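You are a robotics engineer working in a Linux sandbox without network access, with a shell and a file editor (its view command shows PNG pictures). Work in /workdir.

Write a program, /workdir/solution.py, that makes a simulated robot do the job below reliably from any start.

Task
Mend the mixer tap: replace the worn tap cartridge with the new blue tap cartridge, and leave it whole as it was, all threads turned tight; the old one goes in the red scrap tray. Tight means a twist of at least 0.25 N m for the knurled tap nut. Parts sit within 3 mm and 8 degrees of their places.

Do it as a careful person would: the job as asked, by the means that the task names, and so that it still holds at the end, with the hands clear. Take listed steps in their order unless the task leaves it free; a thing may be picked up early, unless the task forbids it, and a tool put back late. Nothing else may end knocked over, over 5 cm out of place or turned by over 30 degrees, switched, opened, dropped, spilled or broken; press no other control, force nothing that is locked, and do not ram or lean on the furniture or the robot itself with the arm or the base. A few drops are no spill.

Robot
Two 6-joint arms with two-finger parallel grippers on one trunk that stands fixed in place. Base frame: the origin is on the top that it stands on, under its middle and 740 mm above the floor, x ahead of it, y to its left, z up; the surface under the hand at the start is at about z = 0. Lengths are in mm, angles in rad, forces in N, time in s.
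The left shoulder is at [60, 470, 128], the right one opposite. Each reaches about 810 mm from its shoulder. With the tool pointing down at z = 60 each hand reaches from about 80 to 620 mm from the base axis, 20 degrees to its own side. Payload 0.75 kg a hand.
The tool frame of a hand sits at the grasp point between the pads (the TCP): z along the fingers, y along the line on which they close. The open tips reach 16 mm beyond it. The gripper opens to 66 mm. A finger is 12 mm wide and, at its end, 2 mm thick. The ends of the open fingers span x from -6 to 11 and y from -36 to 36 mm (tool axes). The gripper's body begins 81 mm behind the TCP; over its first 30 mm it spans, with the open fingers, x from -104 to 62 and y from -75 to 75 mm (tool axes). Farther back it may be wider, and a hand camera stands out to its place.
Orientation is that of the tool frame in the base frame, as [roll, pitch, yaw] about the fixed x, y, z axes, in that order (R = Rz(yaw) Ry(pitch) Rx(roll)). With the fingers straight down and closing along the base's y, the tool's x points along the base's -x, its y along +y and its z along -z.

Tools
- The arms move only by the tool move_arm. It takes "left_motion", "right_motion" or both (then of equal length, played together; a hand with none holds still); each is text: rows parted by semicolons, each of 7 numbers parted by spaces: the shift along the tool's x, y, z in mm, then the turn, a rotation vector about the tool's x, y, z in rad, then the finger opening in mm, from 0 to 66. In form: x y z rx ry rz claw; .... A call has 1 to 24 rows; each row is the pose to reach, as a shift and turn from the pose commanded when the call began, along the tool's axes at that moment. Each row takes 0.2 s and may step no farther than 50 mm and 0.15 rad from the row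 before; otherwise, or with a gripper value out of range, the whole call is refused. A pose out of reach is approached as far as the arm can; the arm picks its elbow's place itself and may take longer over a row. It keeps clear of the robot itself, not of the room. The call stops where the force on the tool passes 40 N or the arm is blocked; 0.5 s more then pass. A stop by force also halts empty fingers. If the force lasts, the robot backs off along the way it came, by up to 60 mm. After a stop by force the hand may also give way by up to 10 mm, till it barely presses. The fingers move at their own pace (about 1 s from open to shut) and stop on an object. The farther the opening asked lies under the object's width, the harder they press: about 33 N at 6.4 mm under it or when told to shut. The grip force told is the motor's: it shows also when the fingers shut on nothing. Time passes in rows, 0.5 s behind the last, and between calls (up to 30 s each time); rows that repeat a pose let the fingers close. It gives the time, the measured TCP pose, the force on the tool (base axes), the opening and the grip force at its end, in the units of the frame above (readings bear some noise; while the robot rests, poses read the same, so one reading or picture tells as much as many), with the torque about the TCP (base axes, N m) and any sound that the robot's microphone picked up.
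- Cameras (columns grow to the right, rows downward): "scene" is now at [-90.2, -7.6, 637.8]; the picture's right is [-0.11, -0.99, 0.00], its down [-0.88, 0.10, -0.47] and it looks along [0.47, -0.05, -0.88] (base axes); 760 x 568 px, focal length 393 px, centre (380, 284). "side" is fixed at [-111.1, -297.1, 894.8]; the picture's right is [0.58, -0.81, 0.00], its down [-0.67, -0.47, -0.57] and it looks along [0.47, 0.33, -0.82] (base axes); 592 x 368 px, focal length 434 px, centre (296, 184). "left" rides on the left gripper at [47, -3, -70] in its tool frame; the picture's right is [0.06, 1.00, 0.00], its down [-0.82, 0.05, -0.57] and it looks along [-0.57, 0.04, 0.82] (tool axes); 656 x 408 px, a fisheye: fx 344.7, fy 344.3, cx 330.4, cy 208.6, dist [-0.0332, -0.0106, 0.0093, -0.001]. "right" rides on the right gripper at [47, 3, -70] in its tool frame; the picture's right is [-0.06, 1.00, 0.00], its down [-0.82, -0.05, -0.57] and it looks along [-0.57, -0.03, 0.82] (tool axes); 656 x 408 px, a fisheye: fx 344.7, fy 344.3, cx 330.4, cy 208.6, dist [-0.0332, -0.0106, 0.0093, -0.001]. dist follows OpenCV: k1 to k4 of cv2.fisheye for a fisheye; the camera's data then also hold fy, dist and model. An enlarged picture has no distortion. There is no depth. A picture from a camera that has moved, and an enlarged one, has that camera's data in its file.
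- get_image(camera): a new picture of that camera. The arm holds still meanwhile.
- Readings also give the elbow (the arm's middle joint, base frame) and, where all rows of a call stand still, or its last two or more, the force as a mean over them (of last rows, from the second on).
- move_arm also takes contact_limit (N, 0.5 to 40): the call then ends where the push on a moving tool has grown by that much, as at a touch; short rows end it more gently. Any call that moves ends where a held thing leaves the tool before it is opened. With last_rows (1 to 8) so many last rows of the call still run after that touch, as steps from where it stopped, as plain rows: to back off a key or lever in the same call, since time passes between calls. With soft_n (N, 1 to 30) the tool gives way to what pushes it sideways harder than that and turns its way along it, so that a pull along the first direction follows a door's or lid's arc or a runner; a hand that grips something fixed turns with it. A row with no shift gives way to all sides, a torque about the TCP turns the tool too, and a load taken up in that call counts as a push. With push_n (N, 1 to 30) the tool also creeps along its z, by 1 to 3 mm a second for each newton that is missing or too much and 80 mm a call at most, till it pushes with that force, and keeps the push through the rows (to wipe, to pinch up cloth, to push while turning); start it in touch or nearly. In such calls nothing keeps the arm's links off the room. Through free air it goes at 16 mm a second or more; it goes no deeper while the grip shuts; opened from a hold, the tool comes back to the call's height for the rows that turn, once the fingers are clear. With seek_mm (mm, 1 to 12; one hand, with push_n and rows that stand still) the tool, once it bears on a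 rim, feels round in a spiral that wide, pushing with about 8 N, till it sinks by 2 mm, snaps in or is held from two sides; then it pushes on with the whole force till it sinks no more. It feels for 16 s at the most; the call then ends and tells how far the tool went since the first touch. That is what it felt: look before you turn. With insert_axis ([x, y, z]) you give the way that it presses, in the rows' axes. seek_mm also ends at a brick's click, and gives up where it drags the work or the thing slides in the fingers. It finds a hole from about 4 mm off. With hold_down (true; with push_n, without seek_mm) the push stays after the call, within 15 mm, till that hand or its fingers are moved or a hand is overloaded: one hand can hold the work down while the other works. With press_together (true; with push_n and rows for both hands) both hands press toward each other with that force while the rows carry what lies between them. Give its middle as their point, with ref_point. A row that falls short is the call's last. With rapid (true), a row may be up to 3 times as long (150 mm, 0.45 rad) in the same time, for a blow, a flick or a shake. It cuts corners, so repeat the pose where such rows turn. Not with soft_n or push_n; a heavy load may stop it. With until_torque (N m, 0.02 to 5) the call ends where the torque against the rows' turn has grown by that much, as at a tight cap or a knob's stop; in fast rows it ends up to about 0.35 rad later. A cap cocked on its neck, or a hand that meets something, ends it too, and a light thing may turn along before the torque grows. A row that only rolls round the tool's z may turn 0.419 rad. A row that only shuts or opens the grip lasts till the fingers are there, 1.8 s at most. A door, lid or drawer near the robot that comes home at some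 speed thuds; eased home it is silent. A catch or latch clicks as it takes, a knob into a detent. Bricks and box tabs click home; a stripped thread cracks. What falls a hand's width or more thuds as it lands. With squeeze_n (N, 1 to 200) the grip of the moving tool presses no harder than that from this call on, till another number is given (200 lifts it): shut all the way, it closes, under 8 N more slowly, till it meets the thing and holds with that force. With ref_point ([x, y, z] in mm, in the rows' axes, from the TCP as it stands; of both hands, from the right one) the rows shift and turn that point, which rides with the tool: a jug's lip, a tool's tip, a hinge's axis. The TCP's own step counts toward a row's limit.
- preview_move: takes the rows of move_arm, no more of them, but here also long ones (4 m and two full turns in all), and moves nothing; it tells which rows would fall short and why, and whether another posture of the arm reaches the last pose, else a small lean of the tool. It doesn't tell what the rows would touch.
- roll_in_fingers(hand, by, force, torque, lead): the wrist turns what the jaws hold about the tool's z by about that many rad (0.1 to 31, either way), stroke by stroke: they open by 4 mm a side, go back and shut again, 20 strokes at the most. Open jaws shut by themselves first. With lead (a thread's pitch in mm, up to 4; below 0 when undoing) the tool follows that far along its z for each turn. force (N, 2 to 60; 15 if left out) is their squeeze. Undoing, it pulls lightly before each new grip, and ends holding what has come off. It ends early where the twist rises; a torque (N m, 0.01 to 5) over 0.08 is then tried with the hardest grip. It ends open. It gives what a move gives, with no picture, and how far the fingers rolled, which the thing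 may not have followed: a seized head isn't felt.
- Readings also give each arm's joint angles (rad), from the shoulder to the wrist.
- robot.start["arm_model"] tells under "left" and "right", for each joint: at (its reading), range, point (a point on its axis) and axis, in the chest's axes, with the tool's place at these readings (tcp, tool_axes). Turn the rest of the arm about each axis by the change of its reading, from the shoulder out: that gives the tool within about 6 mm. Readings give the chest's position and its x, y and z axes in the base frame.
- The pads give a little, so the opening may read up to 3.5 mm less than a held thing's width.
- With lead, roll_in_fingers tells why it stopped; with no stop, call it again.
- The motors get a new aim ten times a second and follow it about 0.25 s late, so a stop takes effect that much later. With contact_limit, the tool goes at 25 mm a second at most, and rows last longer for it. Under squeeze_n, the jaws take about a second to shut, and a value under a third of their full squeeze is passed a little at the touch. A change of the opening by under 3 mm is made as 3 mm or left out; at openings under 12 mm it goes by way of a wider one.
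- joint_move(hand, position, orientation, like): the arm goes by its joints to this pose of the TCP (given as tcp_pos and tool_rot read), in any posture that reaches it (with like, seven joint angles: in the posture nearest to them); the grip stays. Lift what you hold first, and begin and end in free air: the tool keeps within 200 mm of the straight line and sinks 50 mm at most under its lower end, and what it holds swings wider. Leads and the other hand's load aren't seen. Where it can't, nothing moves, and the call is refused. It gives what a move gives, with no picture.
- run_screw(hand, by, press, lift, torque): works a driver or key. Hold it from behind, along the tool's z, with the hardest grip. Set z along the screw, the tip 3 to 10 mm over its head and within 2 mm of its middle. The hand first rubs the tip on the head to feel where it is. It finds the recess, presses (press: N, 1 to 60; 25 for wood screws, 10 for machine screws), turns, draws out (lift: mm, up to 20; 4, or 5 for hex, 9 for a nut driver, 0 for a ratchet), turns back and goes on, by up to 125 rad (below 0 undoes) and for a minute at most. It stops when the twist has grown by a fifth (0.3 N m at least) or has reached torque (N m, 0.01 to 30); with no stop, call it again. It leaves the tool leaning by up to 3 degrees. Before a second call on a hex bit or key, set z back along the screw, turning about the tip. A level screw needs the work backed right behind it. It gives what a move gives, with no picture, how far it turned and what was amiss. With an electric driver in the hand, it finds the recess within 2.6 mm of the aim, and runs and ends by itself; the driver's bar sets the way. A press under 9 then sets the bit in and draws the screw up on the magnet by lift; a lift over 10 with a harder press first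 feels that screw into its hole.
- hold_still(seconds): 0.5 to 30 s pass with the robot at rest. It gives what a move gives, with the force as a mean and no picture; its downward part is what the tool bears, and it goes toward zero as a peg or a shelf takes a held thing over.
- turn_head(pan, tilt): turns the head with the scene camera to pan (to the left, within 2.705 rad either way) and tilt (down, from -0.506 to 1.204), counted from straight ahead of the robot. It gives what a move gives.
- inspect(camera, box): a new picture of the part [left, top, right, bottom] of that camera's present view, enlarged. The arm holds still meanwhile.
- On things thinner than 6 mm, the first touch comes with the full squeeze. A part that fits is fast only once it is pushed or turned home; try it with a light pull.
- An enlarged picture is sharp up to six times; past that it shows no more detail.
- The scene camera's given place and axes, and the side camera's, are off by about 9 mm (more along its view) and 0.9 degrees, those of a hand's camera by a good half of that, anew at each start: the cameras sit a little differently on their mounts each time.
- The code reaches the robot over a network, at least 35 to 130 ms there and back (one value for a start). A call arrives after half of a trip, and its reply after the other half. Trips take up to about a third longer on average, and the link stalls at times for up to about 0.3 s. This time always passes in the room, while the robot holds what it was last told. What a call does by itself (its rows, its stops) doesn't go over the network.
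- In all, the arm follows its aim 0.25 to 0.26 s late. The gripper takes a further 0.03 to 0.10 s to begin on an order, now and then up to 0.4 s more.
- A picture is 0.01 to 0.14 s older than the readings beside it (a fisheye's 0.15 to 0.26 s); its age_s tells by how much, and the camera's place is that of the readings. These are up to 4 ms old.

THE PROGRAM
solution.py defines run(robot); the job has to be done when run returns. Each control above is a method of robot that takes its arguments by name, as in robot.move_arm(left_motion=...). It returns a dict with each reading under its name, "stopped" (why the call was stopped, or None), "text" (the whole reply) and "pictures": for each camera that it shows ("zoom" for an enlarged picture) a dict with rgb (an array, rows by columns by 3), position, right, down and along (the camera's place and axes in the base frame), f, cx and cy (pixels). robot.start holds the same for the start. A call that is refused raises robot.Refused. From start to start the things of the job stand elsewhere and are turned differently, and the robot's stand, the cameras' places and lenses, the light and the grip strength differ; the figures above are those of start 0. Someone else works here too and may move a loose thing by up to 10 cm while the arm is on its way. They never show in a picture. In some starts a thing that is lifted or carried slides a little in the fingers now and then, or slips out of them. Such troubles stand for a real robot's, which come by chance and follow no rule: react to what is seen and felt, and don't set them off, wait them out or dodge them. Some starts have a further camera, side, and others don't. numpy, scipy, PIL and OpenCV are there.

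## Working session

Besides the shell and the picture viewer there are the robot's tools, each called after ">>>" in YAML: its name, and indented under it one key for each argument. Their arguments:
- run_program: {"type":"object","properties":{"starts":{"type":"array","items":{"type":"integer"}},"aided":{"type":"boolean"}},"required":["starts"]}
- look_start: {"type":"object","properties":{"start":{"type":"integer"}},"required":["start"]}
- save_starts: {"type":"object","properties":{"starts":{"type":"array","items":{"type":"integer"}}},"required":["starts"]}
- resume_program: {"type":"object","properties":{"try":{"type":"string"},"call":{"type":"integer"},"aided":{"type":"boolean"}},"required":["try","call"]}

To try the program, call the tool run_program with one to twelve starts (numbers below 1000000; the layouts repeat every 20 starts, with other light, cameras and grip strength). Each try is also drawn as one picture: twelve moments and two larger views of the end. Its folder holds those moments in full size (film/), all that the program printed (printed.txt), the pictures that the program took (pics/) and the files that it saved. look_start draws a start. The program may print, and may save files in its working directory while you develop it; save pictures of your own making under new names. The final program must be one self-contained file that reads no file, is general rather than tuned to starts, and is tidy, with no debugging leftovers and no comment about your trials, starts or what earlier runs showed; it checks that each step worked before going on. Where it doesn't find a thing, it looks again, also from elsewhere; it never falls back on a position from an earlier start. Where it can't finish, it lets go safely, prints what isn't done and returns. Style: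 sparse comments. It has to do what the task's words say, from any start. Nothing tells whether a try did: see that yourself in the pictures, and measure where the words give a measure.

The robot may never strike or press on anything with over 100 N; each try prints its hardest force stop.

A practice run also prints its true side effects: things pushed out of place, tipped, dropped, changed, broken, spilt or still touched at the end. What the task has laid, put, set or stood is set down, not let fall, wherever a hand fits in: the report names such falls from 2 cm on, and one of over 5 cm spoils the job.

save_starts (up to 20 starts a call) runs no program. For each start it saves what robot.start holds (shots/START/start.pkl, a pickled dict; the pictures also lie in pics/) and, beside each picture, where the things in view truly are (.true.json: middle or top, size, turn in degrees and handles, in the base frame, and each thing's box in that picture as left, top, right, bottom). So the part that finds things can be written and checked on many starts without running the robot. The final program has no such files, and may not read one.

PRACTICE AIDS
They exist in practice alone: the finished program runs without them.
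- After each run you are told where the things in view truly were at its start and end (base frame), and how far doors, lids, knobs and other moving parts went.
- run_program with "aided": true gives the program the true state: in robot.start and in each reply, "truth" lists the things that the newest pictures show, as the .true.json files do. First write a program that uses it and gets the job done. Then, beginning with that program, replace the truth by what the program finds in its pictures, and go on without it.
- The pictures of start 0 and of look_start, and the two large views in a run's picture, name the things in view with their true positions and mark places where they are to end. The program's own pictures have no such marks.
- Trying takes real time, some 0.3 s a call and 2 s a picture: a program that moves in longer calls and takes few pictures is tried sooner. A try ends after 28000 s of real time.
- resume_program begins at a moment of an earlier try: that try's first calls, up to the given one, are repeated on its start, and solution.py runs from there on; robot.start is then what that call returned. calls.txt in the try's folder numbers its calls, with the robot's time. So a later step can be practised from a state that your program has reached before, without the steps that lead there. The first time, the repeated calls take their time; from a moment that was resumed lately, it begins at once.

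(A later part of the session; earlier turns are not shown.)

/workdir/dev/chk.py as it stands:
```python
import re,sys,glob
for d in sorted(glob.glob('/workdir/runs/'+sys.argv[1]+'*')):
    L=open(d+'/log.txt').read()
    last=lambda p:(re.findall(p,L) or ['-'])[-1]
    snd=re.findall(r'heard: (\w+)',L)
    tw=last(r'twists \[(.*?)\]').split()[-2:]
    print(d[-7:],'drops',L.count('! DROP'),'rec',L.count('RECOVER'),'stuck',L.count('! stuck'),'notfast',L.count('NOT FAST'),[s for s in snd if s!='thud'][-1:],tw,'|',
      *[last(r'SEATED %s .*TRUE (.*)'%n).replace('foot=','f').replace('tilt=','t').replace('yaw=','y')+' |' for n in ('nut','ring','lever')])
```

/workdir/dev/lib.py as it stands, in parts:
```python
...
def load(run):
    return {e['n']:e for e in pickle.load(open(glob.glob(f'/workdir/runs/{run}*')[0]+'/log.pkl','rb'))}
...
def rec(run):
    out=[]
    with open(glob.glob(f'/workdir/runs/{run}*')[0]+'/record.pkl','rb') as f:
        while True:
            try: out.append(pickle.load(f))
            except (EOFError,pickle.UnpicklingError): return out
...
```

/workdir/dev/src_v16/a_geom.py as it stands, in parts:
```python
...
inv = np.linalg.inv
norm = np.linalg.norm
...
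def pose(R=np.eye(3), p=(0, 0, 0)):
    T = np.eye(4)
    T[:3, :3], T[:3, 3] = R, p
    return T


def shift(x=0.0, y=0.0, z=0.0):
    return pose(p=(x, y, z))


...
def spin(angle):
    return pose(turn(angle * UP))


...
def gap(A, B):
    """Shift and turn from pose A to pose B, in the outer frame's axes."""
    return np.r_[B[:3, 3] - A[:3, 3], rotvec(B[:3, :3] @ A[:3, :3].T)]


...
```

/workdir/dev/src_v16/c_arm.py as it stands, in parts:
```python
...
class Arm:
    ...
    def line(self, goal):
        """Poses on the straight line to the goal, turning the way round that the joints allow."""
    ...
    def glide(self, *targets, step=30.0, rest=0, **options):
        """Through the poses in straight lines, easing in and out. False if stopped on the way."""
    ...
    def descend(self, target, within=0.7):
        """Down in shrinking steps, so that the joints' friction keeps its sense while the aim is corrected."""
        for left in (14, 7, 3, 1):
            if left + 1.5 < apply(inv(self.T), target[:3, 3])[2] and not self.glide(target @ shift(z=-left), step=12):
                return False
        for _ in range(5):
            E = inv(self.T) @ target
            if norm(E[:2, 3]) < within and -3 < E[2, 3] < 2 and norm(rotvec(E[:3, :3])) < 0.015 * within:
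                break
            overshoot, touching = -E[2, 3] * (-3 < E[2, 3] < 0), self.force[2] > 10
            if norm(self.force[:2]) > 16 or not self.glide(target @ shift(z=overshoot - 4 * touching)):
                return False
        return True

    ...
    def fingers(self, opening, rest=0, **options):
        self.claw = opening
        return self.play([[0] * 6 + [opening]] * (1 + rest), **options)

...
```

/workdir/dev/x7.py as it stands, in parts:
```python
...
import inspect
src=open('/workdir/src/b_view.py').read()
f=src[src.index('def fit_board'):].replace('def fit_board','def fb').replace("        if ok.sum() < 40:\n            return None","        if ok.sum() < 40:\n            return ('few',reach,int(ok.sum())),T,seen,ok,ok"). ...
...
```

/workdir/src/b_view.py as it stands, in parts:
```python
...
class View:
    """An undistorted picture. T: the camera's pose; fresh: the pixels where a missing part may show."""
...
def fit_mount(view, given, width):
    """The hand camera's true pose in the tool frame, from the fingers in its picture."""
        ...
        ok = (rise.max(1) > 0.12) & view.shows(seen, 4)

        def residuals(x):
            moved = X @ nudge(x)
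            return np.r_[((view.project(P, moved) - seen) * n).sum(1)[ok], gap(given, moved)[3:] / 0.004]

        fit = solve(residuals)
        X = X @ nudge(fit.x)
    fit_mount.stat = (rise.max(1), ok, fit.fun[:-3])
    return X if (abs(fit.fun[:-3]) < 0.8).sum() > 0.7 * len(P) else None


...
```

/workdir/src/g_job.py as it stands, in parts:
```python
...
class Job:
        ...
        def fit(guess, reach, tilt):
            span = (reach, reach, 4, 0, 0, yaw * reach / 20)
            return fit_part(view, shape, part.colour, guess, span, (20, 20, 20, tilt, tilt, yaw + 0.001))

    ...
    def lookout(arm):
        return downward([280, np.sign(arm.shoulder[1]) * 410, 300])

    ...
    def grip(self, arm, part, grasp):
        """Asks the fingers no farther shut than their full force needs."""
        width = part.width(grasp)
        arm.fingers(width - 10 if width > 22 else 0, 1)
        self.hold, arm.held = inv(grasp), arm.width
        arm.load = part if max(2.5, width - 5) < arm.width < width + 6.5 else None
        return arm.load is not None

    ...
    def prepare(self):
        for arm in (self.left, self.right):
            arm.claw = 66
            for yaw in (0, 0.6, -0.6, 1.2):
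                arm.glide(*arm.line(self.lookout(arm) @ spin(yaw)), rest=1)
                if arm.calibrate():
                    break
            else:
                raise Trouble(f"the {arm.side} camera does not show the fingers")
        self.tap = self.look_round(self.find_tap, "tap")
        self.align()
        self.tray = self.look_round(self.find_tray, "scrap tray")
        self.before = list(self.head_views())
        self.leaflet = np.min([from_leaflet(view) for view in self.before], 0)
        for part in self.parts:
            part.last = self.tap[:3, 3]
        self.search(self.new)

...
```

View /tmp/m.png

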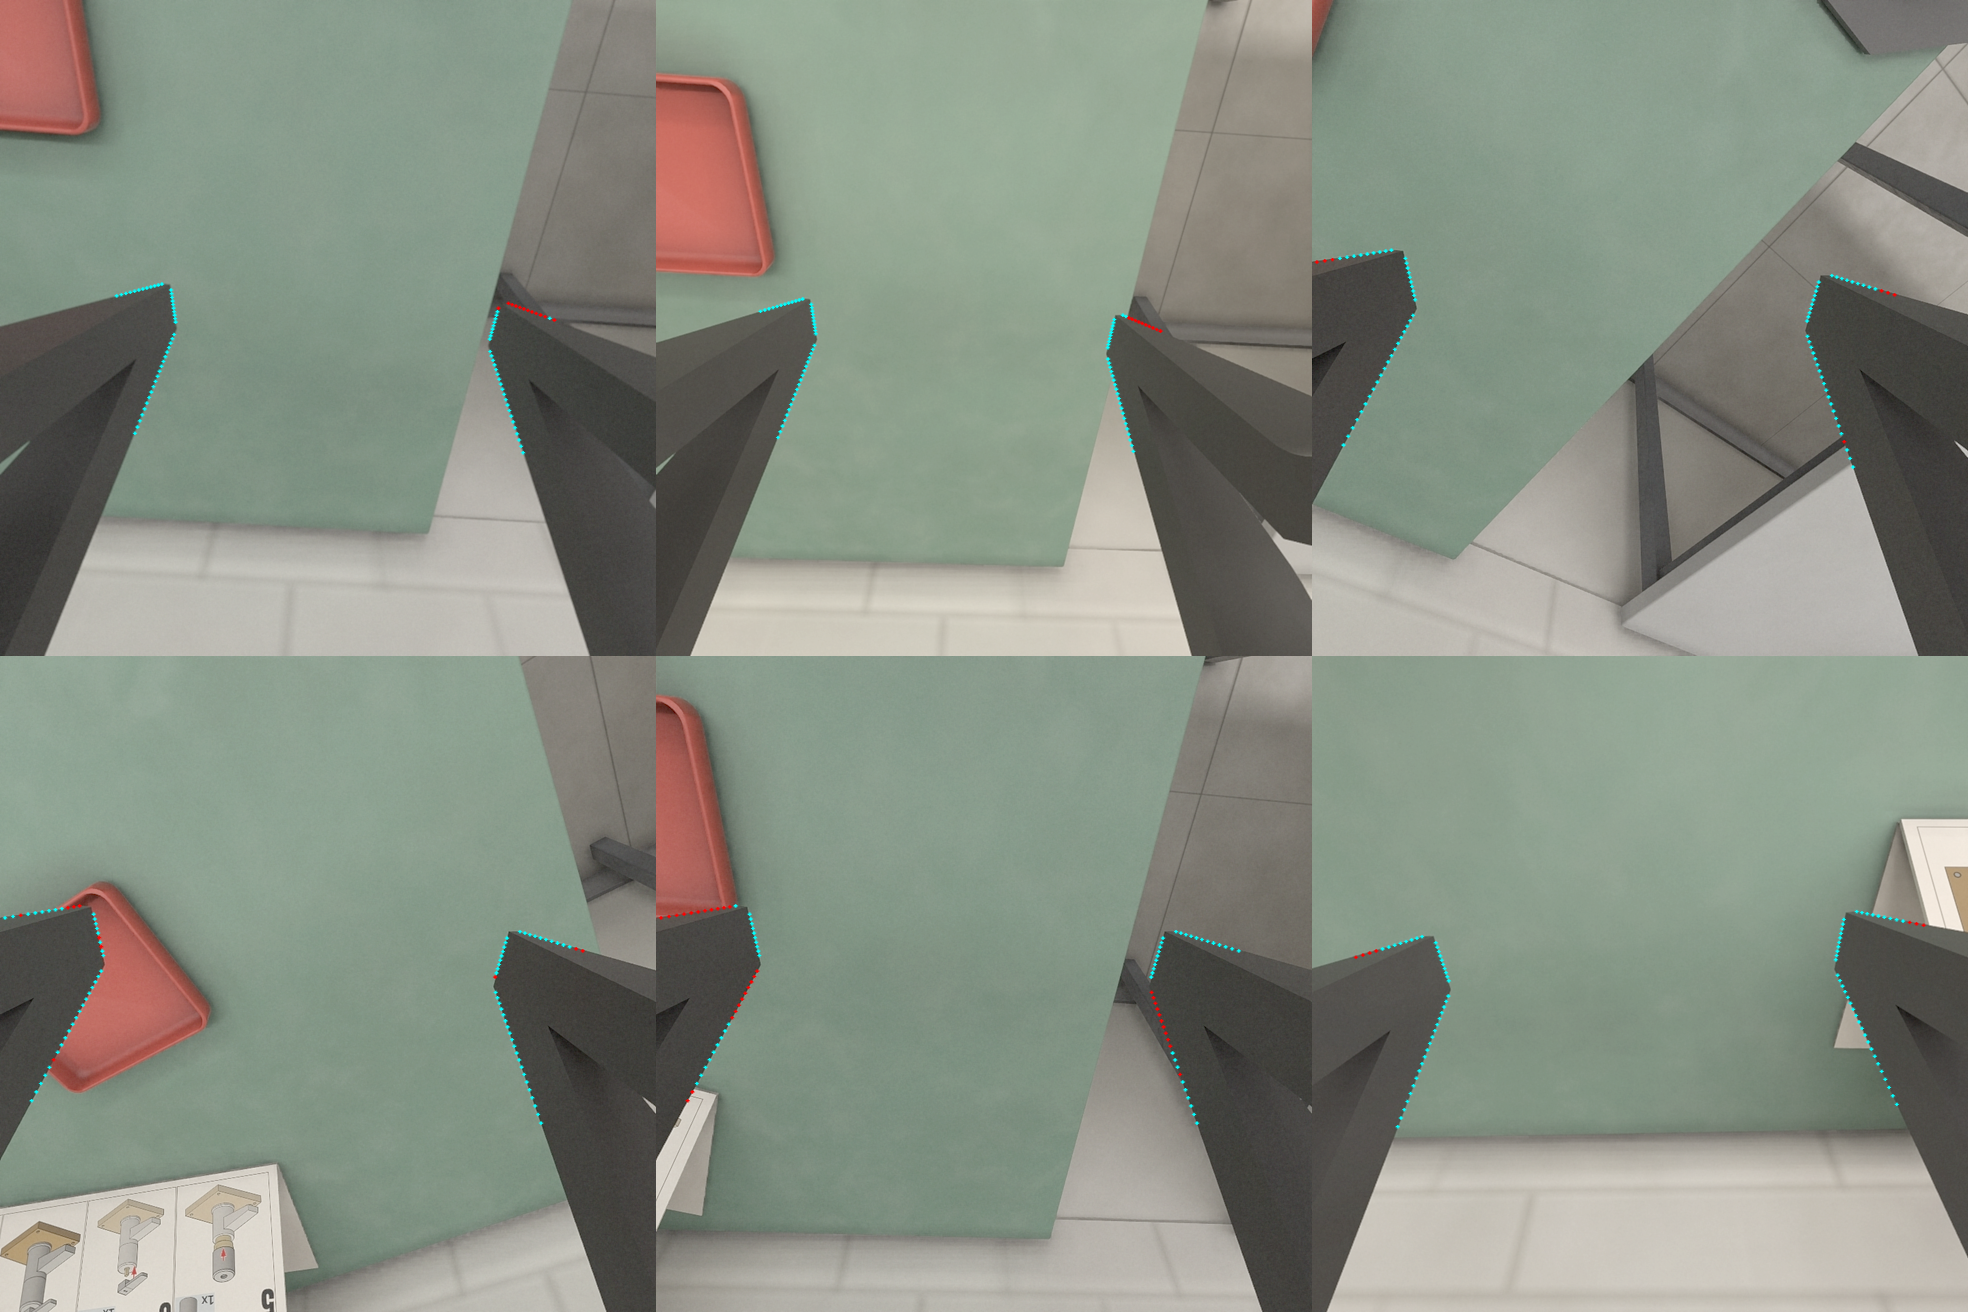

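```bash
cd /workdir && python - <<'EOF'
p='src/b_view.py'; s=open(p).read()
s=s.replace('''    fit_mount.stat = (rise.max(1), ok, fit.fun[:-3])
    return X if (abs(fit.fun[:-3]) < 0.8).sum() > 0.7 * len(P) else None
''','''    fingers = np.bincount(np.flatnonzero(ok)[abs(fit.fun[:-3]) < 0.8] * 2 // len(P), minlength=2)
    return X if fingers.min() > 0.7 * len(P) / 2 else None
''')
open(p,'w').write(s)
p='src/g_job.py'; s=open(p).read()
s=s.replace('''            arm.claw = 66
            for yaw in (0, 0.6, -0.6, 1.2):
                arm.glide(*arm.line(self.lookout(arm) @ spin(yaw)), rest=1)
''','''            for yaw, opening in ((0, 66), (0.6, 66), (-0.6, 56), (1.2, 56), (0, 46), (-1.2, 46)):
                arm.claw = opening
                arm.glide(*arm.line(self.lookout(arm) @ spin(yaw)), rest=1)
''')
s=s.replace('''        arm.fingers(width - 10 if width > 22 else 0, 1)
        self.hold''','''        for _ in range(2):
            if not arm.fingers(width - 10 if width > 22 else 0, 1)["stopped"]:
                break
        self.hold''')
open(p,'w').write(s)
p='src/c_arm.py'; s=open(p).read()
s=s.replace('''            overshoot, touching = -E[2, 3] * (-3 < E[2, 3] < 0), self.force[2] > 10
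            if norm(self.force[:2]) > 16 or not self.glide(target @ shift(z=overshoot - 4 * touching)):
''','''            overshoot, relief = -E[2, 3] * (-3 < E[2, 3] < 0), max(4, E[2, 3] + 1) * (self.force[2] > 10)
            if norm(self.force[:2]) > 16 or not self.glide(target @ shift(z=overshoot - relief)):
''')
open(p,'w').write(s)
EOF
cat > dev/y7.py <<'EOF'
exec(open('/workdir/dev/lib.py').read())
say=lambda *a:None
for run in ('056_start146','056_start142','056_start145','053_start335'):
  R=rec(run); print(run)
  for n,e in enumerate(R[:130]):
    if not n or e['name']!='inspect' or e['kw']['camera']!='right': continue
    v=View(e['reply']['pictures']['zoom'])
    k=max(i for i in range(1,n) if 'right_tcp_pos' in R[i]['reply']); r=R[k]['reply']
    read=pose(Rotation.from_euler('xyz',r['right_tool_rot']).as_matrix(),r['right_tcp_pos'])
    given=inv(read)@v.T; w=r['right_grip_width']
    X=fit_mount(v,given,w)
    print(n,w,'fit',None if X is None else (X[:3,3],np.degrees(gap(given,X)[3:])))
  del R
EOF
python dev/y7.py
```

```text
056_start146
4 66.1 fit (array([ 56.45,   1.77, -79.1 ]), array([-0.77,  0.59,  0.3 ]))
10 66.1 fit (array([ 56.85,   1.94, -78.64]), array([-0.71,  0.24,  0.29]))
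33 45.9 fit None
38 45.9 fit None
46 31.1 fit None
50 31.1 fit None
69 66.1 fit (array([ 56.66,   1.79, -78.82]), array([-0.74,  0.38,  0.2 ]))
74 66.1 fit None
80 54.3 fit None
84 54.3 fit None
97 45.1 fit None
102 44.8 fit None
116 66.1 fit (array([ 56.64,   1.6 , -78.8 ]), array([-0.74,  0.48,  0.18]))
118 45.1 fit (array([ 54.58,   2.57, -79.38]), array([-0.46,  1.59,  0.53]))
123 45.1 fit (array([ 54.02,   2.  , -79.98]), array([-0.61,  1.94,  0.49]))
056_start142
4 66.1 fit (array([ 40.81,   2.32, -57.24]), array([-0.08, -1.89, -0.02]))
10 66.1 fit (array([ 40.58,   2.45, -57.32]), array([-0.09, -1.65, -0.06]))
32 45.8 fit (array([ 37.92,   2.26, -57.75]), array([-0.14,  0.24, -0.07]))
37 45.8 fit (array([ 37.96,   2.33, -57.72]), array([-0.19,  0.28, -0.01]))
46 31.1 fit None
50 31.1 fit None
62 66.1 fit (array([ 40.37,   2.44, -57.45]), array([-0.09, -1.47, -0.03]))
67 66.1 fit None
73 54.2 fit None
77 54.2 fit None
88 45.1 fit (array([ 38.25,   2.21, -58.22]), array([-0.19,  0.24, -0.02]))
93 45.1 fit (array([ 37.95,   2.18, -58.23]), array([-0.31,  0.39,  0.03]))
99 28.0 fit None
103 28.0 fit None
113 65.1 fit (array([ 40.27,   2.38, -57.45]), array([-0.06, -1.44, -0.05]))
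117 65.1 fit (array([ 40.37,   2.4 , -57.43]), array([-0.09, -1.54, -0.06]))
056_start145
4 65.9 fit (array([ 41.92,   3.65, -70.69]), array([-0.33, -0.81, -0.25]))
10 65.9 fit (array([ 41.62,   3.94, -70.73]), array([-0.15, -0.6 , -0.1 ]))
33 46.1 fit (array([ 40.13,   4.2 , -71.28]), array([ 0.03,  0.39, -0.04]))
38 46.1 fit (array([ 39.56,   4.22, -71.46]), array([-0.04,  0.8 , -0.05]))
44 31.2 fit None
48 31.2 fit None
60 65.9 fit (array([ 41.53,   3.95, -70.82]), array([-0.16, -0.52, -0.08]))
65 65.9 fit None
71 54.9 fit None
75 54.9 fit None
87 44.7 fit (array([ 39.63,   4.23, -71.1 ]), array([ 0.  ,  0.72, -0.04]))
92 44.7 fit (array([ 39.71,   4.1 , -70.88]), array([-0.04,  0.64, -0.02]))
99 28.1 fit None
103 28.1 fit None
114 65.1 fit (array([ 41.46,   3.91, -70.97]), array([-0.13, -0.4 , -0.16]))
119 65.1 fit (array([ 41.48,   3.82, -70.95]), array([-0.09, -0.42, -0.18]))
053_start335
4 66.0 fit (array([ 52.49,   3.15, -78.18]), array([-0.38,  0.58,  0.12]))
10 66.0 fit (array([ 52.63,   3.29, -78.03]), array([-0.31,  0.52,  0.19]))
33 46.0 fit (array([ 50.81,   3.81, -78.38]), array([-0.13,  1.48,  0.33]))
38 46.0 fit (array([ 51.61,   3.9 , -78.02]), array([-0.1 ,  0.97,  0.4 ]))
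49 31.3 fit None
53 31.3 fit None
64 66.0 fit (array([ 52.85,   3.17, -77.93]), array([-0.36,  0.32,  0.19]))
69 66.0 fit (array([ 53.02,   3.09, -77.71]), array([-0.43,  0.19,  0.2 ]))
75 54.5 fit None
79 54.5 fit None
90 45.1 fit (array([ 51.  ,   3.79, -78.47]), array([-0.11,  1.45,  0.35]))
95 45.1 fit None
103 28.1 fit None
107 28.1 fit None
117 65.1 fit (array([ 52.51,   3.41, -78.08]), array([-0.27,  0.54,  0.18]))
122 65.1 fit (array([ 52.18,   3.68, -78.59]), array([-0.07,  0.87,  0.22]))
```

```bash
cd /workdir && python - <<'EOF'
p='src/g_job.py'; s=open(p).read()
s=s.replace('''            for yaw, opening in ((0, 66), (0.6, 66), (-0.6, 56), (1.2, 56), (0, 46), (-1.2, 46)):
''','''            for opening, yaw in itertools.product((66, 54), (0, 0.6, -0.6, 1.2)):
''')
open(p,'w').write(s)
EOF
cat > dev/y5.py <<'EOF'
exec(open('/workdir/dev/lib.py').read())
say=lambda *a:None
items=pickle.load(open('/workdir/dev/calib.pkl','rb'))
print([(s,side) for s,side,p,read,w in items if fit_mount(View(p),inv(read)@View(p).T,w) is None])
EOF
python dev/y5.py; DROPS=None bash dev/build.sh; tail -3 solution.py; grep -n "^DROPS\|^REPLAY" solution.py
```

```text
[('140', 'left')]
        print("calls", spy.n)
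    except Exception:
        say(traceback.format_exc()); print(traceback.format_exc()[-600:])
1688:REPLAY = None
1689:DROPS = None
```

>>> run_program:
  starts: [146,148,149,150,151,152,153,154,155,156,157,158]
  aided: true

```text
start 146: the program ran to its end; ended at 573 s after 470 calls; force stops 0; side effects: none; picture: runs/057_start146/film.png
truly, at the start (base frame, mm): blue tap cartridge middle [178.0, -224.0, 40.0], turned -26.0 degrees; chrome dome middle [200.0, -100.0, 131.0], turned -90.0 degrees; mixer lever middle [166.0, -100.0, 178.0], turned -90.0 degrees; red scrap tray top [170.0, 230.0, 4.0], turned -90.0 degrees; mixer tap leaflet middle [428.0, -59.0, 133.0], turned -83.0 degrees; red scrap tray middle [170.0, 230.0, 13.0], turned -90.0 degrees
truly, at the end (base frame, mm): blue tap cartridge middle [198.0, -100.0, 140.0], turned -90.0 degrees; chrome dome middle [200.0, -101.0, 131.0], turned -90.0 degrees; mixer lever middle [166.0, -100.0, 178.0], turned -90.0 degrees; worn tap cartridge middle [159.0, 241.0, 44.0], turned -91.0 degrees; red scrap tray top [170.0, 230.0, 4.0], turned -90.0 degrees; red scrap tray middle [170.0, 230.0, 13.0], turned -90.0 degrees; mixer tap leaflet middle [428.0, -59.0, 133.0], turned -83.0 degrees
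The tap is mended and the worn cartridge is in the tray.
calls 470

start 148: the program ran to its end; ended at 575 s after 485 calls; force stops 0; side effects: none; picture: runs/057_start148/film.png
truly, at the start (base frame, mm): blue tap cartridge middle [232.0, -306.0, 40.0], turned -105.0 degrees; chrome dome middle [250.0, -50.0, 131.0], turned -90.0 degrees; mixer lever middle [216.0, -50.0, 178.0], turned -90.0 degrees; red scrap tray top [220.0, 280.0, 4.0], turned -90.0 degrees; mixer tap leaflet middle [511.0, -173.0, 133.0], turned -95.0 degrees; red scrap tray middle [220.0, 280.0, 13.0], turned -90.0 degrees
truly, at the end (base frame, mm): blue tap cartridge middle [248.0, -49.0, 140.0], turned -90.0 degrees; chrome dome middle [250.0, -49.0, 131.0], turned -90.0 degrees; mixer lever middle [216.0, -49.0, 178.0], turned -91.0 degrees; worn tap cartridge middle [202.0, 294.0, 44.0], turned -90.0 degrees; red scrap tray top [220.0, 280.0, 4.0], turned -90.0 degrees; red scrap tray middle [220.0, 280.0, 13.0], turned -90.0 degrees; mixer tap leaflet middle [511.0, -173.0, 133.0], turned -95.0 degrees
The tap is mended and the worn cartridge is in the tray.
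calls 485

start 149: the program ran to its end; ended at 714 s after 574 calls; force stops 0; side effects: none; picture: runs/057_start149/film.png
truly, at the start (base frame, mm): blue tap cartridge middle [240.0, -188.0, 40.0], turned 80.0 degrees; chrome dome middle [250.0, -50.0, 131.0], turned -90.0 degrees; mixer lever middle [216.0, -50.0, 178.0], turned -90.0 degrees; red scrap tray top [220.0, 280.0, 4.0], turned -90.0 degrees; mixer tap leaflet middle [496.0, 47.0, 133.0], turned -109.0 degrees; red scrap tray middle [220.0, 280.0, 13.0], turned -90.0 degrees
truly, at the end (base frame, mm): blue tap cartridge middle [248.0, -50.0, 140.0], turned -90.0 degrees; chrome dome middle [250.0, -49.0, 131.0], turned -91.0 degrees; mixer lever middle [216.0, -49.0, 178.0], turned -91.0 degrees; worn tap cartridge middle [216.0, 288.0, 44.0], turned 179.0 degrees; red scrap tray top [220.0, 280.0, 4.0], turned -90.0 degrees; red scrap tray middle [220.0, 280.0, 13.0], turned -90.0 degrees
The tap is mended and the worn cartridge is in the tray.
calls 574

start 150: the program ran to its end; ended at 580 s after 464 calls; force stops 0; side effects: none; picture: runs/057_start150/film.png
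truly, at the start (base frame, mm): blue tap cartridge middle [117.0, -248.0, 40.0], turned 154.0 degrees; chrome dome middle [200.0, -100.0, 131.0], turned -90.0 degrees; mixer lever middle [165.0, -100.0, 178.0], turned -90.0 degrees; red scrap tray top [170.0, 230.0, 4.0], turned -90.0 degrees; red scrap tray middle [170.0, 230.0, 13.0], turned -90.0 degrees; mixer tap leaflet middle [422.0, -60.0, 133.0], turned -100.0 degrees
truly, at the end (base frame, mm): blue tap cartridge middle [198.0, -100.0, 140.0], turned -89.0 degrees; chrome dome middle [200.0, -101.0, 131.0], turned -90.0 degrees; mixer lever middle [165.0, -100.0, 178.0], turned -90.0 degrees; worn tap cartridge middle [154.0, 233.0, 44.0], turned -90.0 degrees; red scrap tray top [170.0, 230.0, 4.0], turned -90.0 degrees; red scrap tray middle [170.0, 230.0, 13.0], turned -90.0 degrees; mixer tap leaflet middle [422.0, -60.0, 133.0], turned -100.0 degrees
The tap is mended and the worn cartridge is in the tray.
calls 464

start 151: the program ran to its end; ended at 596 s after 512 calls; force stops 0; side effects: none; picture: runs/057_start151/film.png
truly, at the start (base frame, mm): blue tap cartridge middle [324.0, -282.0, 40.0], turned 14.0 degrees; chrome dome middle [250.0, -50.0, 131.0], turned -90.0 degrees; mixer lever middle [216.0, -50.0, 178.0], turned -90.0 degrees; red scrap tray top [220.0, 280.0, 4.0], turned -90.0 degrees; mixer tap leaflet middle [529.0, 25.0, 133.0], turned -83.0 degrees; red scrap tray middle [220.0, 280.0, 13.0], turned -90.0 degrees
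truly, at the end (base frame, mm): blue tap cartridge middle [248.0, -50.0, 140.0], turned -88.0 degrees; chrome dome middle [250.0, -50.0, 131.0], turned -90.0 degrees; mixer lever middle [216.0, -50.0, 178.0], turned -90.0 degrees; worn tap cartridge middle [206.0, 295.0, 44.0], turned -91.0 degrees; red scrap tray top [220.0, 280.0, 4.0], turned -90.0 degrees; red scrap tray middle [220.0, 280.0, 13.0], turned -90.0 degrees
The tap is mended and the worn cartridge is in the tray.
calls 512

start 152: the program ran to its end; ended at 578 s after 483 calls; force stops 0; side effects: none; picture: runs/057_start152/film.png
truly, at the start (base frame, mm): blue tap cartridge middle [252.0, -271.0, 40.0], turned 23.0 degrees; chrome dome middle [250.0, -50.0, 131.0], turned -90.0 degrees; mixer lever middle [215.0, -50.0, 178.0], turned -90.0 degrees; red scrap tray top [220.0, 280.0, 4.0], turned -90.0 degrees; mixer tap leaflet middle [521.0, 1.0, 133.0], turned -101.0 degrees; red scrap tray middle [220.0, 280.0, 13.0], turned -90.0 degrees
truly, at the end (base frame, mm): blue tap cartridge middle [248.0, -50.0, 140.0], turned -89.0 degrees; chrome dome middle [250.0, -50.0, 131.0], turned -90.0 degrees; mixer lever middle [216.0, -50.0, 178.0], turned -90.0 degrees; worn tap cartridge middle [206.0, 287.0, 44.0], turned -90.0 degrees; red scrap tray top [220.0, 280.0, 4.0], turned -90.0 degrees; red scrap tray middle [220.0, 280.0, 13.0], turned -90.0 degrees
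The tap is mended and the worn cartridge is in the tray.
calls 483

start 153: the program ran to its end; ended at 568 s after 478 calls; force stops 0; side effects: none; picture: runs/057_start153/film.png
truly, at the start (base frame, mm): blue tap cartridge middle [237.0, -239.0, 40.0], turned 34.0 degrees; chrome dome middle [200.0, -100.0, 131.0], turned -90.0 degrees; mixer lever middle [165.0, -100.0, 178.0], turned -90.0 degrees; red scrap tray top [170.0, 230.0, 4.0], turned -90.0 degrees; red scrap tray middle [170.0, 230.0, 13.0], turned -90.0 degrees
truly, at the end (base frame, mm): blue tap cartridge middle [198.0, -100.0, 140.0], turned -89.0 degrees; chrome dome middle [200.0, -100.0, 131.0], turned -89.0 degrees; mixer lever middle [166.0, -100.0, 178.0], turned -89.0 degrees; worn tap cartridge middle [155.0, 241.0, 44.0], turned -90.0 degrees; red scrap tray top [170.0, 230.0, 4.0], turned -90.0 degrees; red scrap tray middle [170.0, 230.0, 13.0], turned -90.0 degrees
The tap is mended and the worn cartridge is in the tray.
calls 478

start 154: the program ran to its end; ended at 605 s after 529 calls; force stops 0; side effects: none; picture: runs/057_start154/film.png
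truly, at the start (base frame, mm): blue tap cartridge middle [196.0, -172.0, 40.0], turned 154.0 degrees; chrome dome middle [350.0, -150.0, 131.0], turned -90.0 degrees; mixer lever middle [315.0, -150.0, 178.0], turned -90.0 degrees; red scrap tray top [320.0, 180.0, 4.0], turned -90.0 degrees; mixer tap leaflet middle [571.0, -246.0, 133.0], turned -88.0 degrees; red scrap tray middle [320.0, 180.0, 13.0], turned -90.0 degrees
truly, at the end (base frame, mm): blue tap cartridge middle [348.0, -150.0, 140.0], turned -89.0 degrees; chrome dome middle [351.0, -150.0, 131.0], turned -90.0 degrees; mixer lever middle [316.0, -150.0, 178.0], turned -90.0 degrees; worn tap cartridge middle [308.0, 182.0, 44.0], turned -90.0 degrees; red scrap tray top [320.0, 180.0, 4.0], turned -90.0 degrees; red scrap tray middle [320.0, 180.0, 13.0], turned -90.0 degrees; mixer tap leaflet middle [571.0, -246.0, 133.0], turned -88.0 degrees
The tap is mended and the worn cartridge is in the tray.
calls 529

start 155: the program ran to its end; ended at 568 s after 467 calls; force stops 0; side effects: none; picture: runs/057_start155/film.png
truly, at the start (base frame, mm): blue tap cartridge middle [188.0, -230.0, 40.0], turned 60.0 degrees; chrome dome middle [200.0, -100.0, 131.0], turned -90.0 degrees; mixer lever middle [166.0, -100.0, 178.0], turned -90.0 degrees; red scrap tray top [170.0, 230.0, 4.0], turned -90.0 degrees; mixer tap leaflet middle [466.0, -139.0, 133.0], turned -98.0 degrees; red scrap tray middle [170.0, 230.0, 13.0], turned -90.0 degrees
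truly, at the end (base frame, mm): blue tap cartridge middle [198.0, -100.0, 140.0], turned -90.0 degrees; chrome dome middle [200.0, -100.0, 131.0], turned -90.0 degrees; mixer lever middle [166.0, -100.0, 178.0], turned -90.0 degrees; worn tap cartridge middle [153.0, 236.0, 44.0], turned -92.0 degrees; red scrap tray top [170.0, 230.0, 4.0], turned -90.0 degrees; red scrap tray middle [170.0, 230.0, 13.0], turned -90.0 degrees; mixer tap leaflet middle [466.0, -139.0, 133.0], turned -98.0 degrees
The tap is mended and the worn cartridge is in the tray.
calls 467

start 156: the program ran to its end; ended at 640 s after 482 calls; force stops 0; side effects: none; picture: runs/057_start156/film.png
truly, at the start (base frame, mm): blue tap cartridge middle [110.0, -289.0, 40.0], turned -81.0 degrees; chrome dome middle [250.0, -50.0, 131.0], turned -90.0 degrees; mixer lever middle [216.0, -50.0, 178.0], turned -90.0 degrees; red scrap tray top [220.0, 280.0, 4.0], turned -90.0 degrees; mixer tap leaflet middle [470.0, -55.0, 133.0], turned -108.0 degrees; red scrap tray middle [220.0, 280.0, 13.0], turned -90.0 degrees
truly, at the end (base frame, mm): blue tap cartridge middle [248.0, -49.0, 140.0], turned -90.0 degrees; chrome dome middle [250.0, -51.0, 131.0], turned -90.0 degrees; mixer lever middle [216.0, -50.0, 178.0], turned -90.0 degrees; worn tap cartridge middle [210.0, 287.0, 44.0], turned -90.0 degrees; red scrap tray top [220.0, 280.0, 4.0], turned -90.0 degrees; red scrap tray middle [220.0, 280.0, 13.0], turned -90.0 degrees
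The tap is mended and the worn cartridge is in the tray.
calls 482

start 157: the program ran to its end; ended at 552 s after 458 calls; force stops 0; side effects: none; picture: runs/057_start157/film.png
truly, at the start (base frame, mm): blue tap cartridge middle [221.0, -261.0, 40.0], turned -63.0 degrees; chrome dome middle [250.0, -50.0, 131.0], turned -90.0 degrees; mixer lever middle [216.0, -50.0, 178.0], turned -90.0 degrees; red scrap tray top [220.0, 280.0, 4.0], turned -90.0 degrees; mixer tap leaflet middle [483.0, -84.0, 133.0], turned -70.0 degrees; red scrap tray middle [220.0, 280.0, 13.0], turned -90.0 degrees
truly, at the end (base frame, mm): blue tap cartridge middle [248.0, -50.0, 140.0], turned -89.0 degrees; chrome dome middle [250.0, -50.0, 131.0], turned -90.0 degrees; mixer lever middle [216.0, -50.0, 178.0], turned -90.0 degrees; worn tap cartridge middle [208.0, 281.0, 44.0], turned -88.0 degrees; red scrap tray top [220.0, 280.0, 4.0], turned -90.0 degrees; red scrap tray middle [220.0, 280.0, 13.0], turned -90.0 degrees; mixer tap leaflet middle [483.0, -84.0, 133.0], turned -70.0 degrees
The tap is mended and the worn cartridge is in the tray.
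calls 458

start 158: the program ran to its end; ended at 603 s after 523 calls; force stops 0; side effects: none; picture: runs/057_start158/film.png
truly, at the start (base frame, mm): blue tap cartridge middle [243.0, -249.0, 40.0], turned 22.0 degrees; chrome dome middle [250.0, -50.0, 131.0], turned -90.0 degrees; mixer lever middle [216.0, -50.0, 178.0], turned -90.0 degrees; red scrap tray top [220.0, 280.0, 4.0], turned -90.0 degrees; mixer tap leaflet middle [548.0, -74.0, 133.0], turned -87.0 degrees; red scrap tray middle [220.0, 280.0, 13.0], turned -90.0 degrees
truly, at the end (base frame, mm): blue tap cartridge middle [248.0, -50.0, 140.0], turned -88.0 degrees; chrome dome middle [251.0, -50.0, 131.0], turned -90.0 degrees; mixer lever middle [216.0, -50.0, 178.0], turned -90.0 degrees; worn tap cartridge middle [210.0, 287.0, 44.0], turned -90.0 degrees; red scrap tray top [220.0, 280.0, 4.0], turned -90.0 degrees; red scrap tray middle [220.0, 280.0, 13.0], turned -90.0 degrees
The tap is mended and the worn cartridge is in the tray.
calls 523
```

```bash
cd /workdir && python dev/chk.py 057; grep -h "^!" runs/057*/log.txt | cut -c1-200; cp -r src dev/src_v17a
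```

```text
tart146 drops 0 rec 0 stuck 0 notfast 0 ['snap'] ['0.41', '0.51'] | c=0 0 130 f117 y-99 t0 | c=0 0 148 f144 y0 t0 | c=-34 0 178 f167 y0 t0 |
tart148 drops 0 rec 0 stuck 0 notfast 0 ['snap'] ['0.43', '0.55'] | c=0 0 130 f117 y-81 t0 | c=0 0 148 f144 y0 t0 | c=-34 1 178 f167 y-1 t0 |
tart149 drops 0 rec 2 stuck 0 notfast 0 ['snap'] ['0.43', '0.46'] | c=0 0 130 f117 y-77 t0 | c=0 0 148 f144 y-1 t0 | c=-34 1 178 f167 y-1 t0 |
tart150 drops 0 rec 0 stuck 0 notfast 0 ['snap'] ['0.45', '0.53'] | c=0 0 130 f117 y-104 t0 | c=-1 0 148 f144 y0 t0 | c=-35 0 178 f167 y0 t0 |
tart151 drops 0 rec 1 stuck 1 notfast 0 ['snap'] ['0.42', '0.47'] | c=0 0 130 f117 y-102 t0 | c=0 0 148 f144 y0 t0 | c=-34 0 178 f167 y0 t0 |
tart152 drops 0 rec 0 stuck 2 notfast 0 ['snap'] ['0.34', '0.48'] | c=0 0 130 f117 y-91 t0 | c=0 0 148 f144 y0 t0 | c=-34 0 178 f167 y0 t0 |
tart153 drops 0 rec 0 stuck 0 notfast 0 ['snap'] ['0.43', '0.55'] | c=0 0 130 f117 y-104 t0 | c=0 0 148 f144 y0 t0 | c=-34 0 178 f167 y1 t0 |
tart154 drops 0 rec 0 stuck 1 notfast 0 ['snap'] ['0.41', '0.55'] | c=0 0 130 f117 y-76 t0 | c=0 0 148 f144 y1 t0 | c=-34 0 178 f167 y0 t0 |
tart155 drops 0 rec 0 stuck 0 notfast 0 ['snap'] ['0.42', '0.5'] | c=0 0 130 f117 y-100 t0 | c=0 1 148 f144 y0 t0 | c=-34 0 178 f167 y0 t0 |
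tart156 drops 0 rec 0 stuck 2 notfast 0 ['snap'] ['0.4', '0.48'] | c=0 0 130 f117 y-79 t0 | c=0 0 148 f144 y0 t0 | c=-34 0 178 f167 y0 t0 |
tart157 drops 0 rec 0 stuck 0 notfast 0 ['snap'] ['0.33', '0.45'] | c=0 0 130 f117 y-90 t0 | c=0 0 148 f144 y0 t0 | c=-34 0 178 f167 y0 t0 |
tart158 drops 0 rec 0 stuck 3 notfast 0 ['snap'] ['0.43', '0.58'] | c=0 0 130 f117 y-96 t0 | c=0 1 148 f144 y0 t0 | c=-34 0 178 f167 y0 t0 |
! RECOVER worn cartridge the worn cartridge slipped out of the fingers [27.4 -369.2 298.6 | 0.2 1.8 179.9]
! RECOVER worn cartridge the worn cartridge slipped out of the fingers [27.4 -369.2 298.6 | 0.2 1.8 179.9]
! RECOVER ring the ring slipped out of the fingers [0.6 -1.4 181.4 | -0.5 -1.0 179.9]
! stuck [1.0 0.7 21.9 | -0.8 -0.7 0.0]
! stuck [0.7 1.4 6.8 | 0.3 -0.2 0.4]
! stuck [0.1 1.9 6.8 | 0.2 -0.7 -0.6]
! stuck [0.7 1.6 8.2 | -4.3 -1.1 0.1]
! stuck [0.2 1.6 8.1 | -0.4 -0.8 -0.5]
! stuck [0.5 1.1 12.6 | -1.3 -3.1 -0.0]
! stuck [0.6 1.2 8.1 | 0.1 -0.5 0.3]
! stuck [1.8 2.4 43.7 | 1.8 -0.4 -0.2]
! stuck [0.5 1.4 11.5 | -2.3 -3.0 0.2]
```

```bash
cd /workdir && cat src/d_shape.py src/f_scene.py; sed -n 255,275p src/g_job.py
```

```text
# ---------------------------------------------------------------- the parts' shapes

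class Shape:
    """A turned profile of (radius, z) corners, and bars between two ends of (x, half width, low z, high z)."""

    def __init__(self, profile=(), bars=(), dots=(), marks=()):
        self.profile = np.reshape(profile, (-1, 2)).astype(float)
        self.bars = np.reshape(bars, (-1, 2, 4)).astype(float)
        self.solid = np.zeros((900, 400), np.uint8)
        if len(profile):
            cv2.fillPoly(self.solid, [np.round(self.profile * 10).astype(np.int32)], 1)
            self.solid = cv2.erode(self.solid, np.ones((3, 3)), borderType=cv2.BORDER_REFLECT)
            self.solid[:2] = 0
        lines = [self.line(a, b) for a, b in zip(marks, np.roll(marks, 1, 0))]
        for r, *middle in [(r, 0, 0, z) for r, z in self.profile if r > 0] + list(dots):
            a = np.linspace(0, 2 * np.pi, int(3 * r + 12), endpoint=False)
            radial = np.stack([np.cos(a), np.sin(a), 0 * a], 1)
            lines.append(np.c_[r * radial + middle, np.cross(UP, radial)])
        for bar in self.bars:
            a, b = np.array([[[x, w, low], [x, w, high], [x, -w, high], [x, -w, low]] for x, w, low, high in bar])
            for k in range(4):
                lines += [self.line(a[k], b[k]), self.line(a[k - 1], a[k]), self.line(b[k - 1], b[k])]
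        self.lines = np.vstack(lines)
        self.place(np.eye(4))

    def place(self, frame):
        self.frame, self.points = frame, apply(frame, self.lines[:, :3])
        self.height, self.radius = self.points[:, 2].max(), norm(self.points[:, :2], axis=1).max()
        self.middle = 0.8 * self.height * UP
        self.size = norm(self.points - self.middle, axis=1).max()

    def resting(self, tipped):
        other = copy.copy(self)
        other.place(shift(z=-apply(tipped, self.points)[:, 2].min()) @ tipped)
        return other

    @staticmethod
    def line(a, b):
        count = max(1, int(norm(b - a) / 1.5))
        t = (np.arange(count)[:, None] + 0.5) / count
        return np.c_[a + t * (b - a), np.tile(unit(b - a), (count, 1))]

    def contains(self, points):
        r, z = np.hypot(points[..., 0], points[..., 1]), points[..., 2]
        out = self.solid[np.clip(z * 10 + 0.5, 0, 899).astype(int), np.clip(r * 10 + 0.5, 0, 399).astype(int)] > 0
        for a, b in self.bars:
            t = (points[..., 0] - a[0]) / (b[0] - a[0])
            w, low, high = (a[k] + t * (b[k] - a[k]) for k in (1, 2, 3))
            out |= (abs(t - 0.5) < 0.499) & (abs(points[..., 1]) < w - 0.05) & (z > low + 0.05) & (z < high - 0.05)
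        return out

    def edges(self, eye):
        lines, eye = [self.lines], apply(inv(self.frame), eye)
        for (r, z), (r2, z2) in zip(self.profile, self.profile[1:]):
            if 0 < r == r2 < norm(eye[:2]) and z2 > z + 3:
                for side in (-1, 1):
                    p = turn(side * np.arccos(r / norm(eye[:2])) * UP) @ (r * unit(eye * [1, 1, 0]))
                    lines.append(self.line(p + z * UP, p + z2 * UP))
        lines = np.vstack(lines)
        rays = lines[:, None, :3] + unit(eye - lines[:, None, :3]) * np.arange(0.4, 100, 0.8)[:, None]
        lines = lines[~self.contains(rays).any(1)]
        across = unit(lines[:, :3] - eye) @ np.linalg.svd(eye[None])[2][1:].T * norm(eye)
        lines = lines[np.sort(np.unique(np.round(across / 1.8), axis=0, return_index=True)[1])]
        return apply(self.frame, lines[:, :3]), lines[:, 3:] @ self.frame[:3, :3].T


def crossings(view, T, P, D):
    uv = view.pix(apply(T, P))
    d = view.pix(apply(T, P + 0.2 * D)) - uv
    return uv, np.stack([d[:, 1], -d[:, 0]], 1) / np.maximum(norm(d, axis=1, keepdims=True), 1e-6)


def slope(image, uv, n, step):
    return norm(sample(image, uv + step * n) - sample(image, uv - step * n), axis=-1)


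def best_guess(view, shape, guesses, blur):
    """Of poses that differ little, the one whose edges fall best on the picture's, and its score."""
    guesses = inv(view.T) @ np.array(guesses)
    P, D = shape.edges(inv(guesses[len(guesses) // 2])[:3, 3])
    P, D = P[::1 + len(P) // 150], D[::1 + len(P) // 150]
    image, scores = cv2.GaussianBlur(view.log, (0, 0), blur), []
    for batch in np.array_split(guesses, 1 + len(guesses) // 1000):
        R, t = batch[:, :3, :3].transpose(0, 2, 1), batch[:, None, :3, 3]
        uv, ahead = view.pix(P @ R + t), view.pix((P + 0.2 * D) @ R + t)
        d = unit(ahead - uv + 1e-9)
        across, along = (np.minimum(slope(image, uv, n, blur), 0.3) for n in (d[..., ::-1] * [1, -1], d))
        scores += list(((across - along) * view.shows(uv) * sample(view.fresh, uv)).mean(1))
    return view.T @ guesses[np.argmax(scores)], max(scores)


def fit_shape(view, shape, guess, prior, spread, reaches=(5, 3, 2, 1.5)):
    """Refines a pose on the picture's edges. spread: how far it may differ from the prior, in its own axes."""
    X = guess
    for reach in reaches:
        T = inv(view.T) @ X
        P, D = shape.edges(inv(T)[:3, 3])
        uv, n = crossings(view, T, P, D)
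        steps = np.arange(-reach - 1.5, reach + 1.6, 0.5)
        v = profiles(view.log, uv, n, steps)
        rise = norm(v[:, 4:] - v[:, :-4], axis=-1)
        before, here, after = rise[:, :-2], rise[:, 1:-1], rise[:, 2:]
        merit = (here >= before) * (here > after) * np.minimum(here, 0.4) * np.exp(-(steps[3:-3] / reach) ** 2)
        i, k = np.arange(len(P)), merit.argmax(1)
        part = (after - before)[i, k] / np.maximum(2 * here - before - after, 1e-6)[i, k]
        seen = uv + (steps[3:-3][k] + 0.25 * np.clip(part, -1, 1))[:, None] * n
        shown = view.shows(uv, 5)
        ok = shown & (merit[i, k] > 0) & (here[i, k] > 0.09) & (sample(view.fresh, uv[None])[0] > 0.5)

        def residuals(x):
            E = inv(prior) @ X @ nudge(x)
            off = np.r_[E[:3, 3], rotvec(E[:3, :3])] / spread
            return np.r_[((view.pix(apply(T @ nudge(x), P)) - seen) * n).sum(1)[ok], off * (1 + abs(off))]

        fit = solve(residuals, soft=0.5)
        X = X @ nudge(fit.x)
    return X, (abs(fit.fun[:-6]) < 0.8).sum() / max(shown.sum(), 40)


def around(T, centre, span, step):
    ranges = [np.linspace(-a, a, 2 * int(round(a / b)) + 1) * (a >= b / 2) for a, b in zip(span, step)]
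    grid = np.stack(np.meshgrid(*ranges), -1).reshape(-1, 6)
    E = np.tile(np.eye(4), (len(grid), 1, 1))
    E[:, :3, :3] = turn(grid[:, 3:])
    E[:, :3, 3] = grid[:, :3] + centre - E[:, :3, :3] @ centre
    return T @ E


def scan(view, shape, X, span, size, limit=np.inf):
    step = np.array([1, 1, 1, 1 / shape.size, 1 / shape.size, 1 / shape.radius])
    scale = view.f / norm(apply(X, shape.middle) - view.T[:3, 3])
    poses = around(X, shape.middle, np.minimum(span, limit * step), size * step)
    return best_guess(view, shape, poses, max(1.0, 0.45 * size * scale))


def best(fits):
    return max(fits, key=lambda fit: fit[1])


def fit_part(view, shape, colour, guess, span, spread):
    """A part's pose within span of the guess and how well it fits, from 0 to 1."""
    spread, rough = np.array(spread, float), scan(view, shape, guess, span, 3.5)[0]
    starts = [guess] + [scan(view, shape, X, span, 1.2, 3.5)[0] for X in (guess, rough)]
    X, quality = best(fit_shape(view, shape, X, guess, spread) for X in starts)
    if span[5]:
        turned = best_guess(view, shape, [X @ spin(a) for a in np.linspace(-0.4, 0.4, 41)], 1.5)[0]
        X, quality = best([(X, quality), fit_shape(view, shape, turned, guess, spread, (2, 1.5))])
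    inside = view.covered(apply(X, shape.points))
    least = 0.03 if colour == "grey" else 0.15  # chrome mostly mirrors what is round it
    return X, quality * (inside.any() and view.mask(colour)[inside].mean() > least)


# ---------------------------------------------------------------- the table from the head

CELL = 4.0
TABLE = np.stack(np.meshgrid(np.arange(-100, 700, CELL), np.arange(-700, 700, CELL), [0.0], indexing="ij"), -1)[:, :, 0]


def from_above(view, colour, z=0.0):
    uv = view.project(TABLE + z * UP)
    return sample(view.mask(colour), uv) * view.shows(uv)


def cell(points):
    return (points[..., 1::-1] - TABLE[0, 0, 1::-1]) / CELL


def look_up(chart, points):
    return sample(chart, cell(points).reshape(1, -1, 2)).reshape(points.shape[:-1])


def blobs(view, mask, z, least, most):
    _, _, stats, middles = cv2.connectedComponentsWithStats(mask.astype(np.uint8))
    places = view.on_plane(middles[1:], z)
    depth = apply(inv(view.T), places)[:, 2]
    area = stats[1:, cv2.CC_STAT_AREA] * depth ** 3 / view.f ** 2 / norm(places - view.T[:3, 3], axis=1)
    return list(places[(area > least) & (area < most) & (depth > 0)])


def cleaned(mask, size):
    return cv2.morphologyEx(mask.astype(np.uint8), cv2.MORPH_OPEN, np.ones((size, size)))


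def guess_board(view):
    """The board's pose, up to quarter turns, where wood lies inside its outline and mat outside."""
    wood, mat = (cv2.GaussianBlur(from_above(view, colour, BOARD[2]), (0, 0), 1) for colour in ("wood", "mat"))
    places = TABLE[cv2.dilate(wood, np.ones((15, 15))) > 0.8][:, None]
    P, _, N = board_outline(np.zeros(3), 10)
    best = (0.3, None)
    for yaw in np.radians(np.arange(-45, 45, 5)) if len(places) else ():
        inner, outer = (cell(places + (P + s * N) @ turn(yaw * UP).T) for s in (-7, 12))
        score = (sample(wood, inner) * sample(mat, outer)).mean(1)
        if score.max() > best[0]:
            best = (score.max(), upright(places[score.argmax(), 0], yaw))
    return best[1]


def changes(view, before):
    uv = view.within(before)
    mat, was_mat = view.mask("mat") > 0, sample(before.mask("mat"), uv) > 0.5
    d = cv2.GaussianBlur(view.log - sample(before.log, uv), (0, 0), 1)
    return (abs(d - np.median(d[mat & was_mat], 0)).max(-1) > 0.13) & before.shows(uv) & (was_mat | ~mat)


def distance(free):
    return CELL * cv2.distanceTransform(free.astype(np.uint8), cv2.DIST_L2, 5)


def from_mat(view):
    return distance(cv2.medianBlur(from_above(view, "mat", 20), 3) < 0.5)


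def from_leaflet(view):
    bright = sample(view.light, view.project(TABLE)) > 0.7 * np.median(view.light[view.mask("mat") > 0])
    paper = cv2.blur(from_above(view, "grey") * bright, (21, 21)) > 0.47
    return distance(cleaned(cleaned(~paper, 25) == 0, 21) == 0)


def from_box(points, X, low, high):
    local = apply(inv(X), points)
    return norm(local - np.clip(local, low, high), axis=-1)


def hand_points(opening, slim=False):
    """Points on the fingers, the camera and the gripper's body, in the tool frame."""
    fingers = [[x, side * (opening / 2 + y), 16 - t] for t in np.linspace(0, 97, 20) for side in (-1, 1)
               for x in np.linspace(-1.6 - 0.167 * t, 8.7 + 0.249 * t, 3) for y in (0, 2 + 0.284 * t)]
    camera = block((35, 70, 3), (-22, 22, 4), (-62, -81, 2))
    rail = block((-38, 38, 5), (-75, 75, 8), (-81, -121, 3))
    bracket = block((-104, 62, 9), (-25, 25, 3), (-100, -160, 4))
    envelope = block((-104, 62, 9), (-75, 75, 8), (-81, -141, 3))
    return np.vstack([fingers, camera, *([rail, bracket] if slim else [envelope])])


    def room(self, T, opening, part, slim=False):
        """How far the hand at T keeps from everything but the part and what is under the fingers."""
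        points = apply(T, hand_points(opening, slim))
        if points[:, 2].min() < -1 or not from_box(points + UP, self.tap, -BOARD, BOARD).all():
            return 0.0
        points[:, 2] += 8 * (points[:, 2] < 30)
        return min(look_up(self.leaflet, points).min(), *(from_box(points, *box).min() for box in self.obstacles(part)))

    def stance(self, part, side):
        """The held part's pose on a spot from which it comes to rest on that side, without the hand leaning too far."""
        rest = part.sides[side].frame
        fingers = (rest @ inv(self.hold))[:3, 2]
        for lean in (0.78, 0.65, 0.5, 0.35):
            excess = max(0, np.arccos(-fingers[2].clip(-1, 1)) - lean)
            frame = part.shape.resting(pose(turn(excess * unit(np.cross(UP, fingers) + 1e-9))) @ rest).frame
            if apply(frame @ inv(self.hold), hand_points(66))[:, 2].min() > -2:
                break
        return frame

    def spot_costs(self, part, arms):
        view = self.scene()
```

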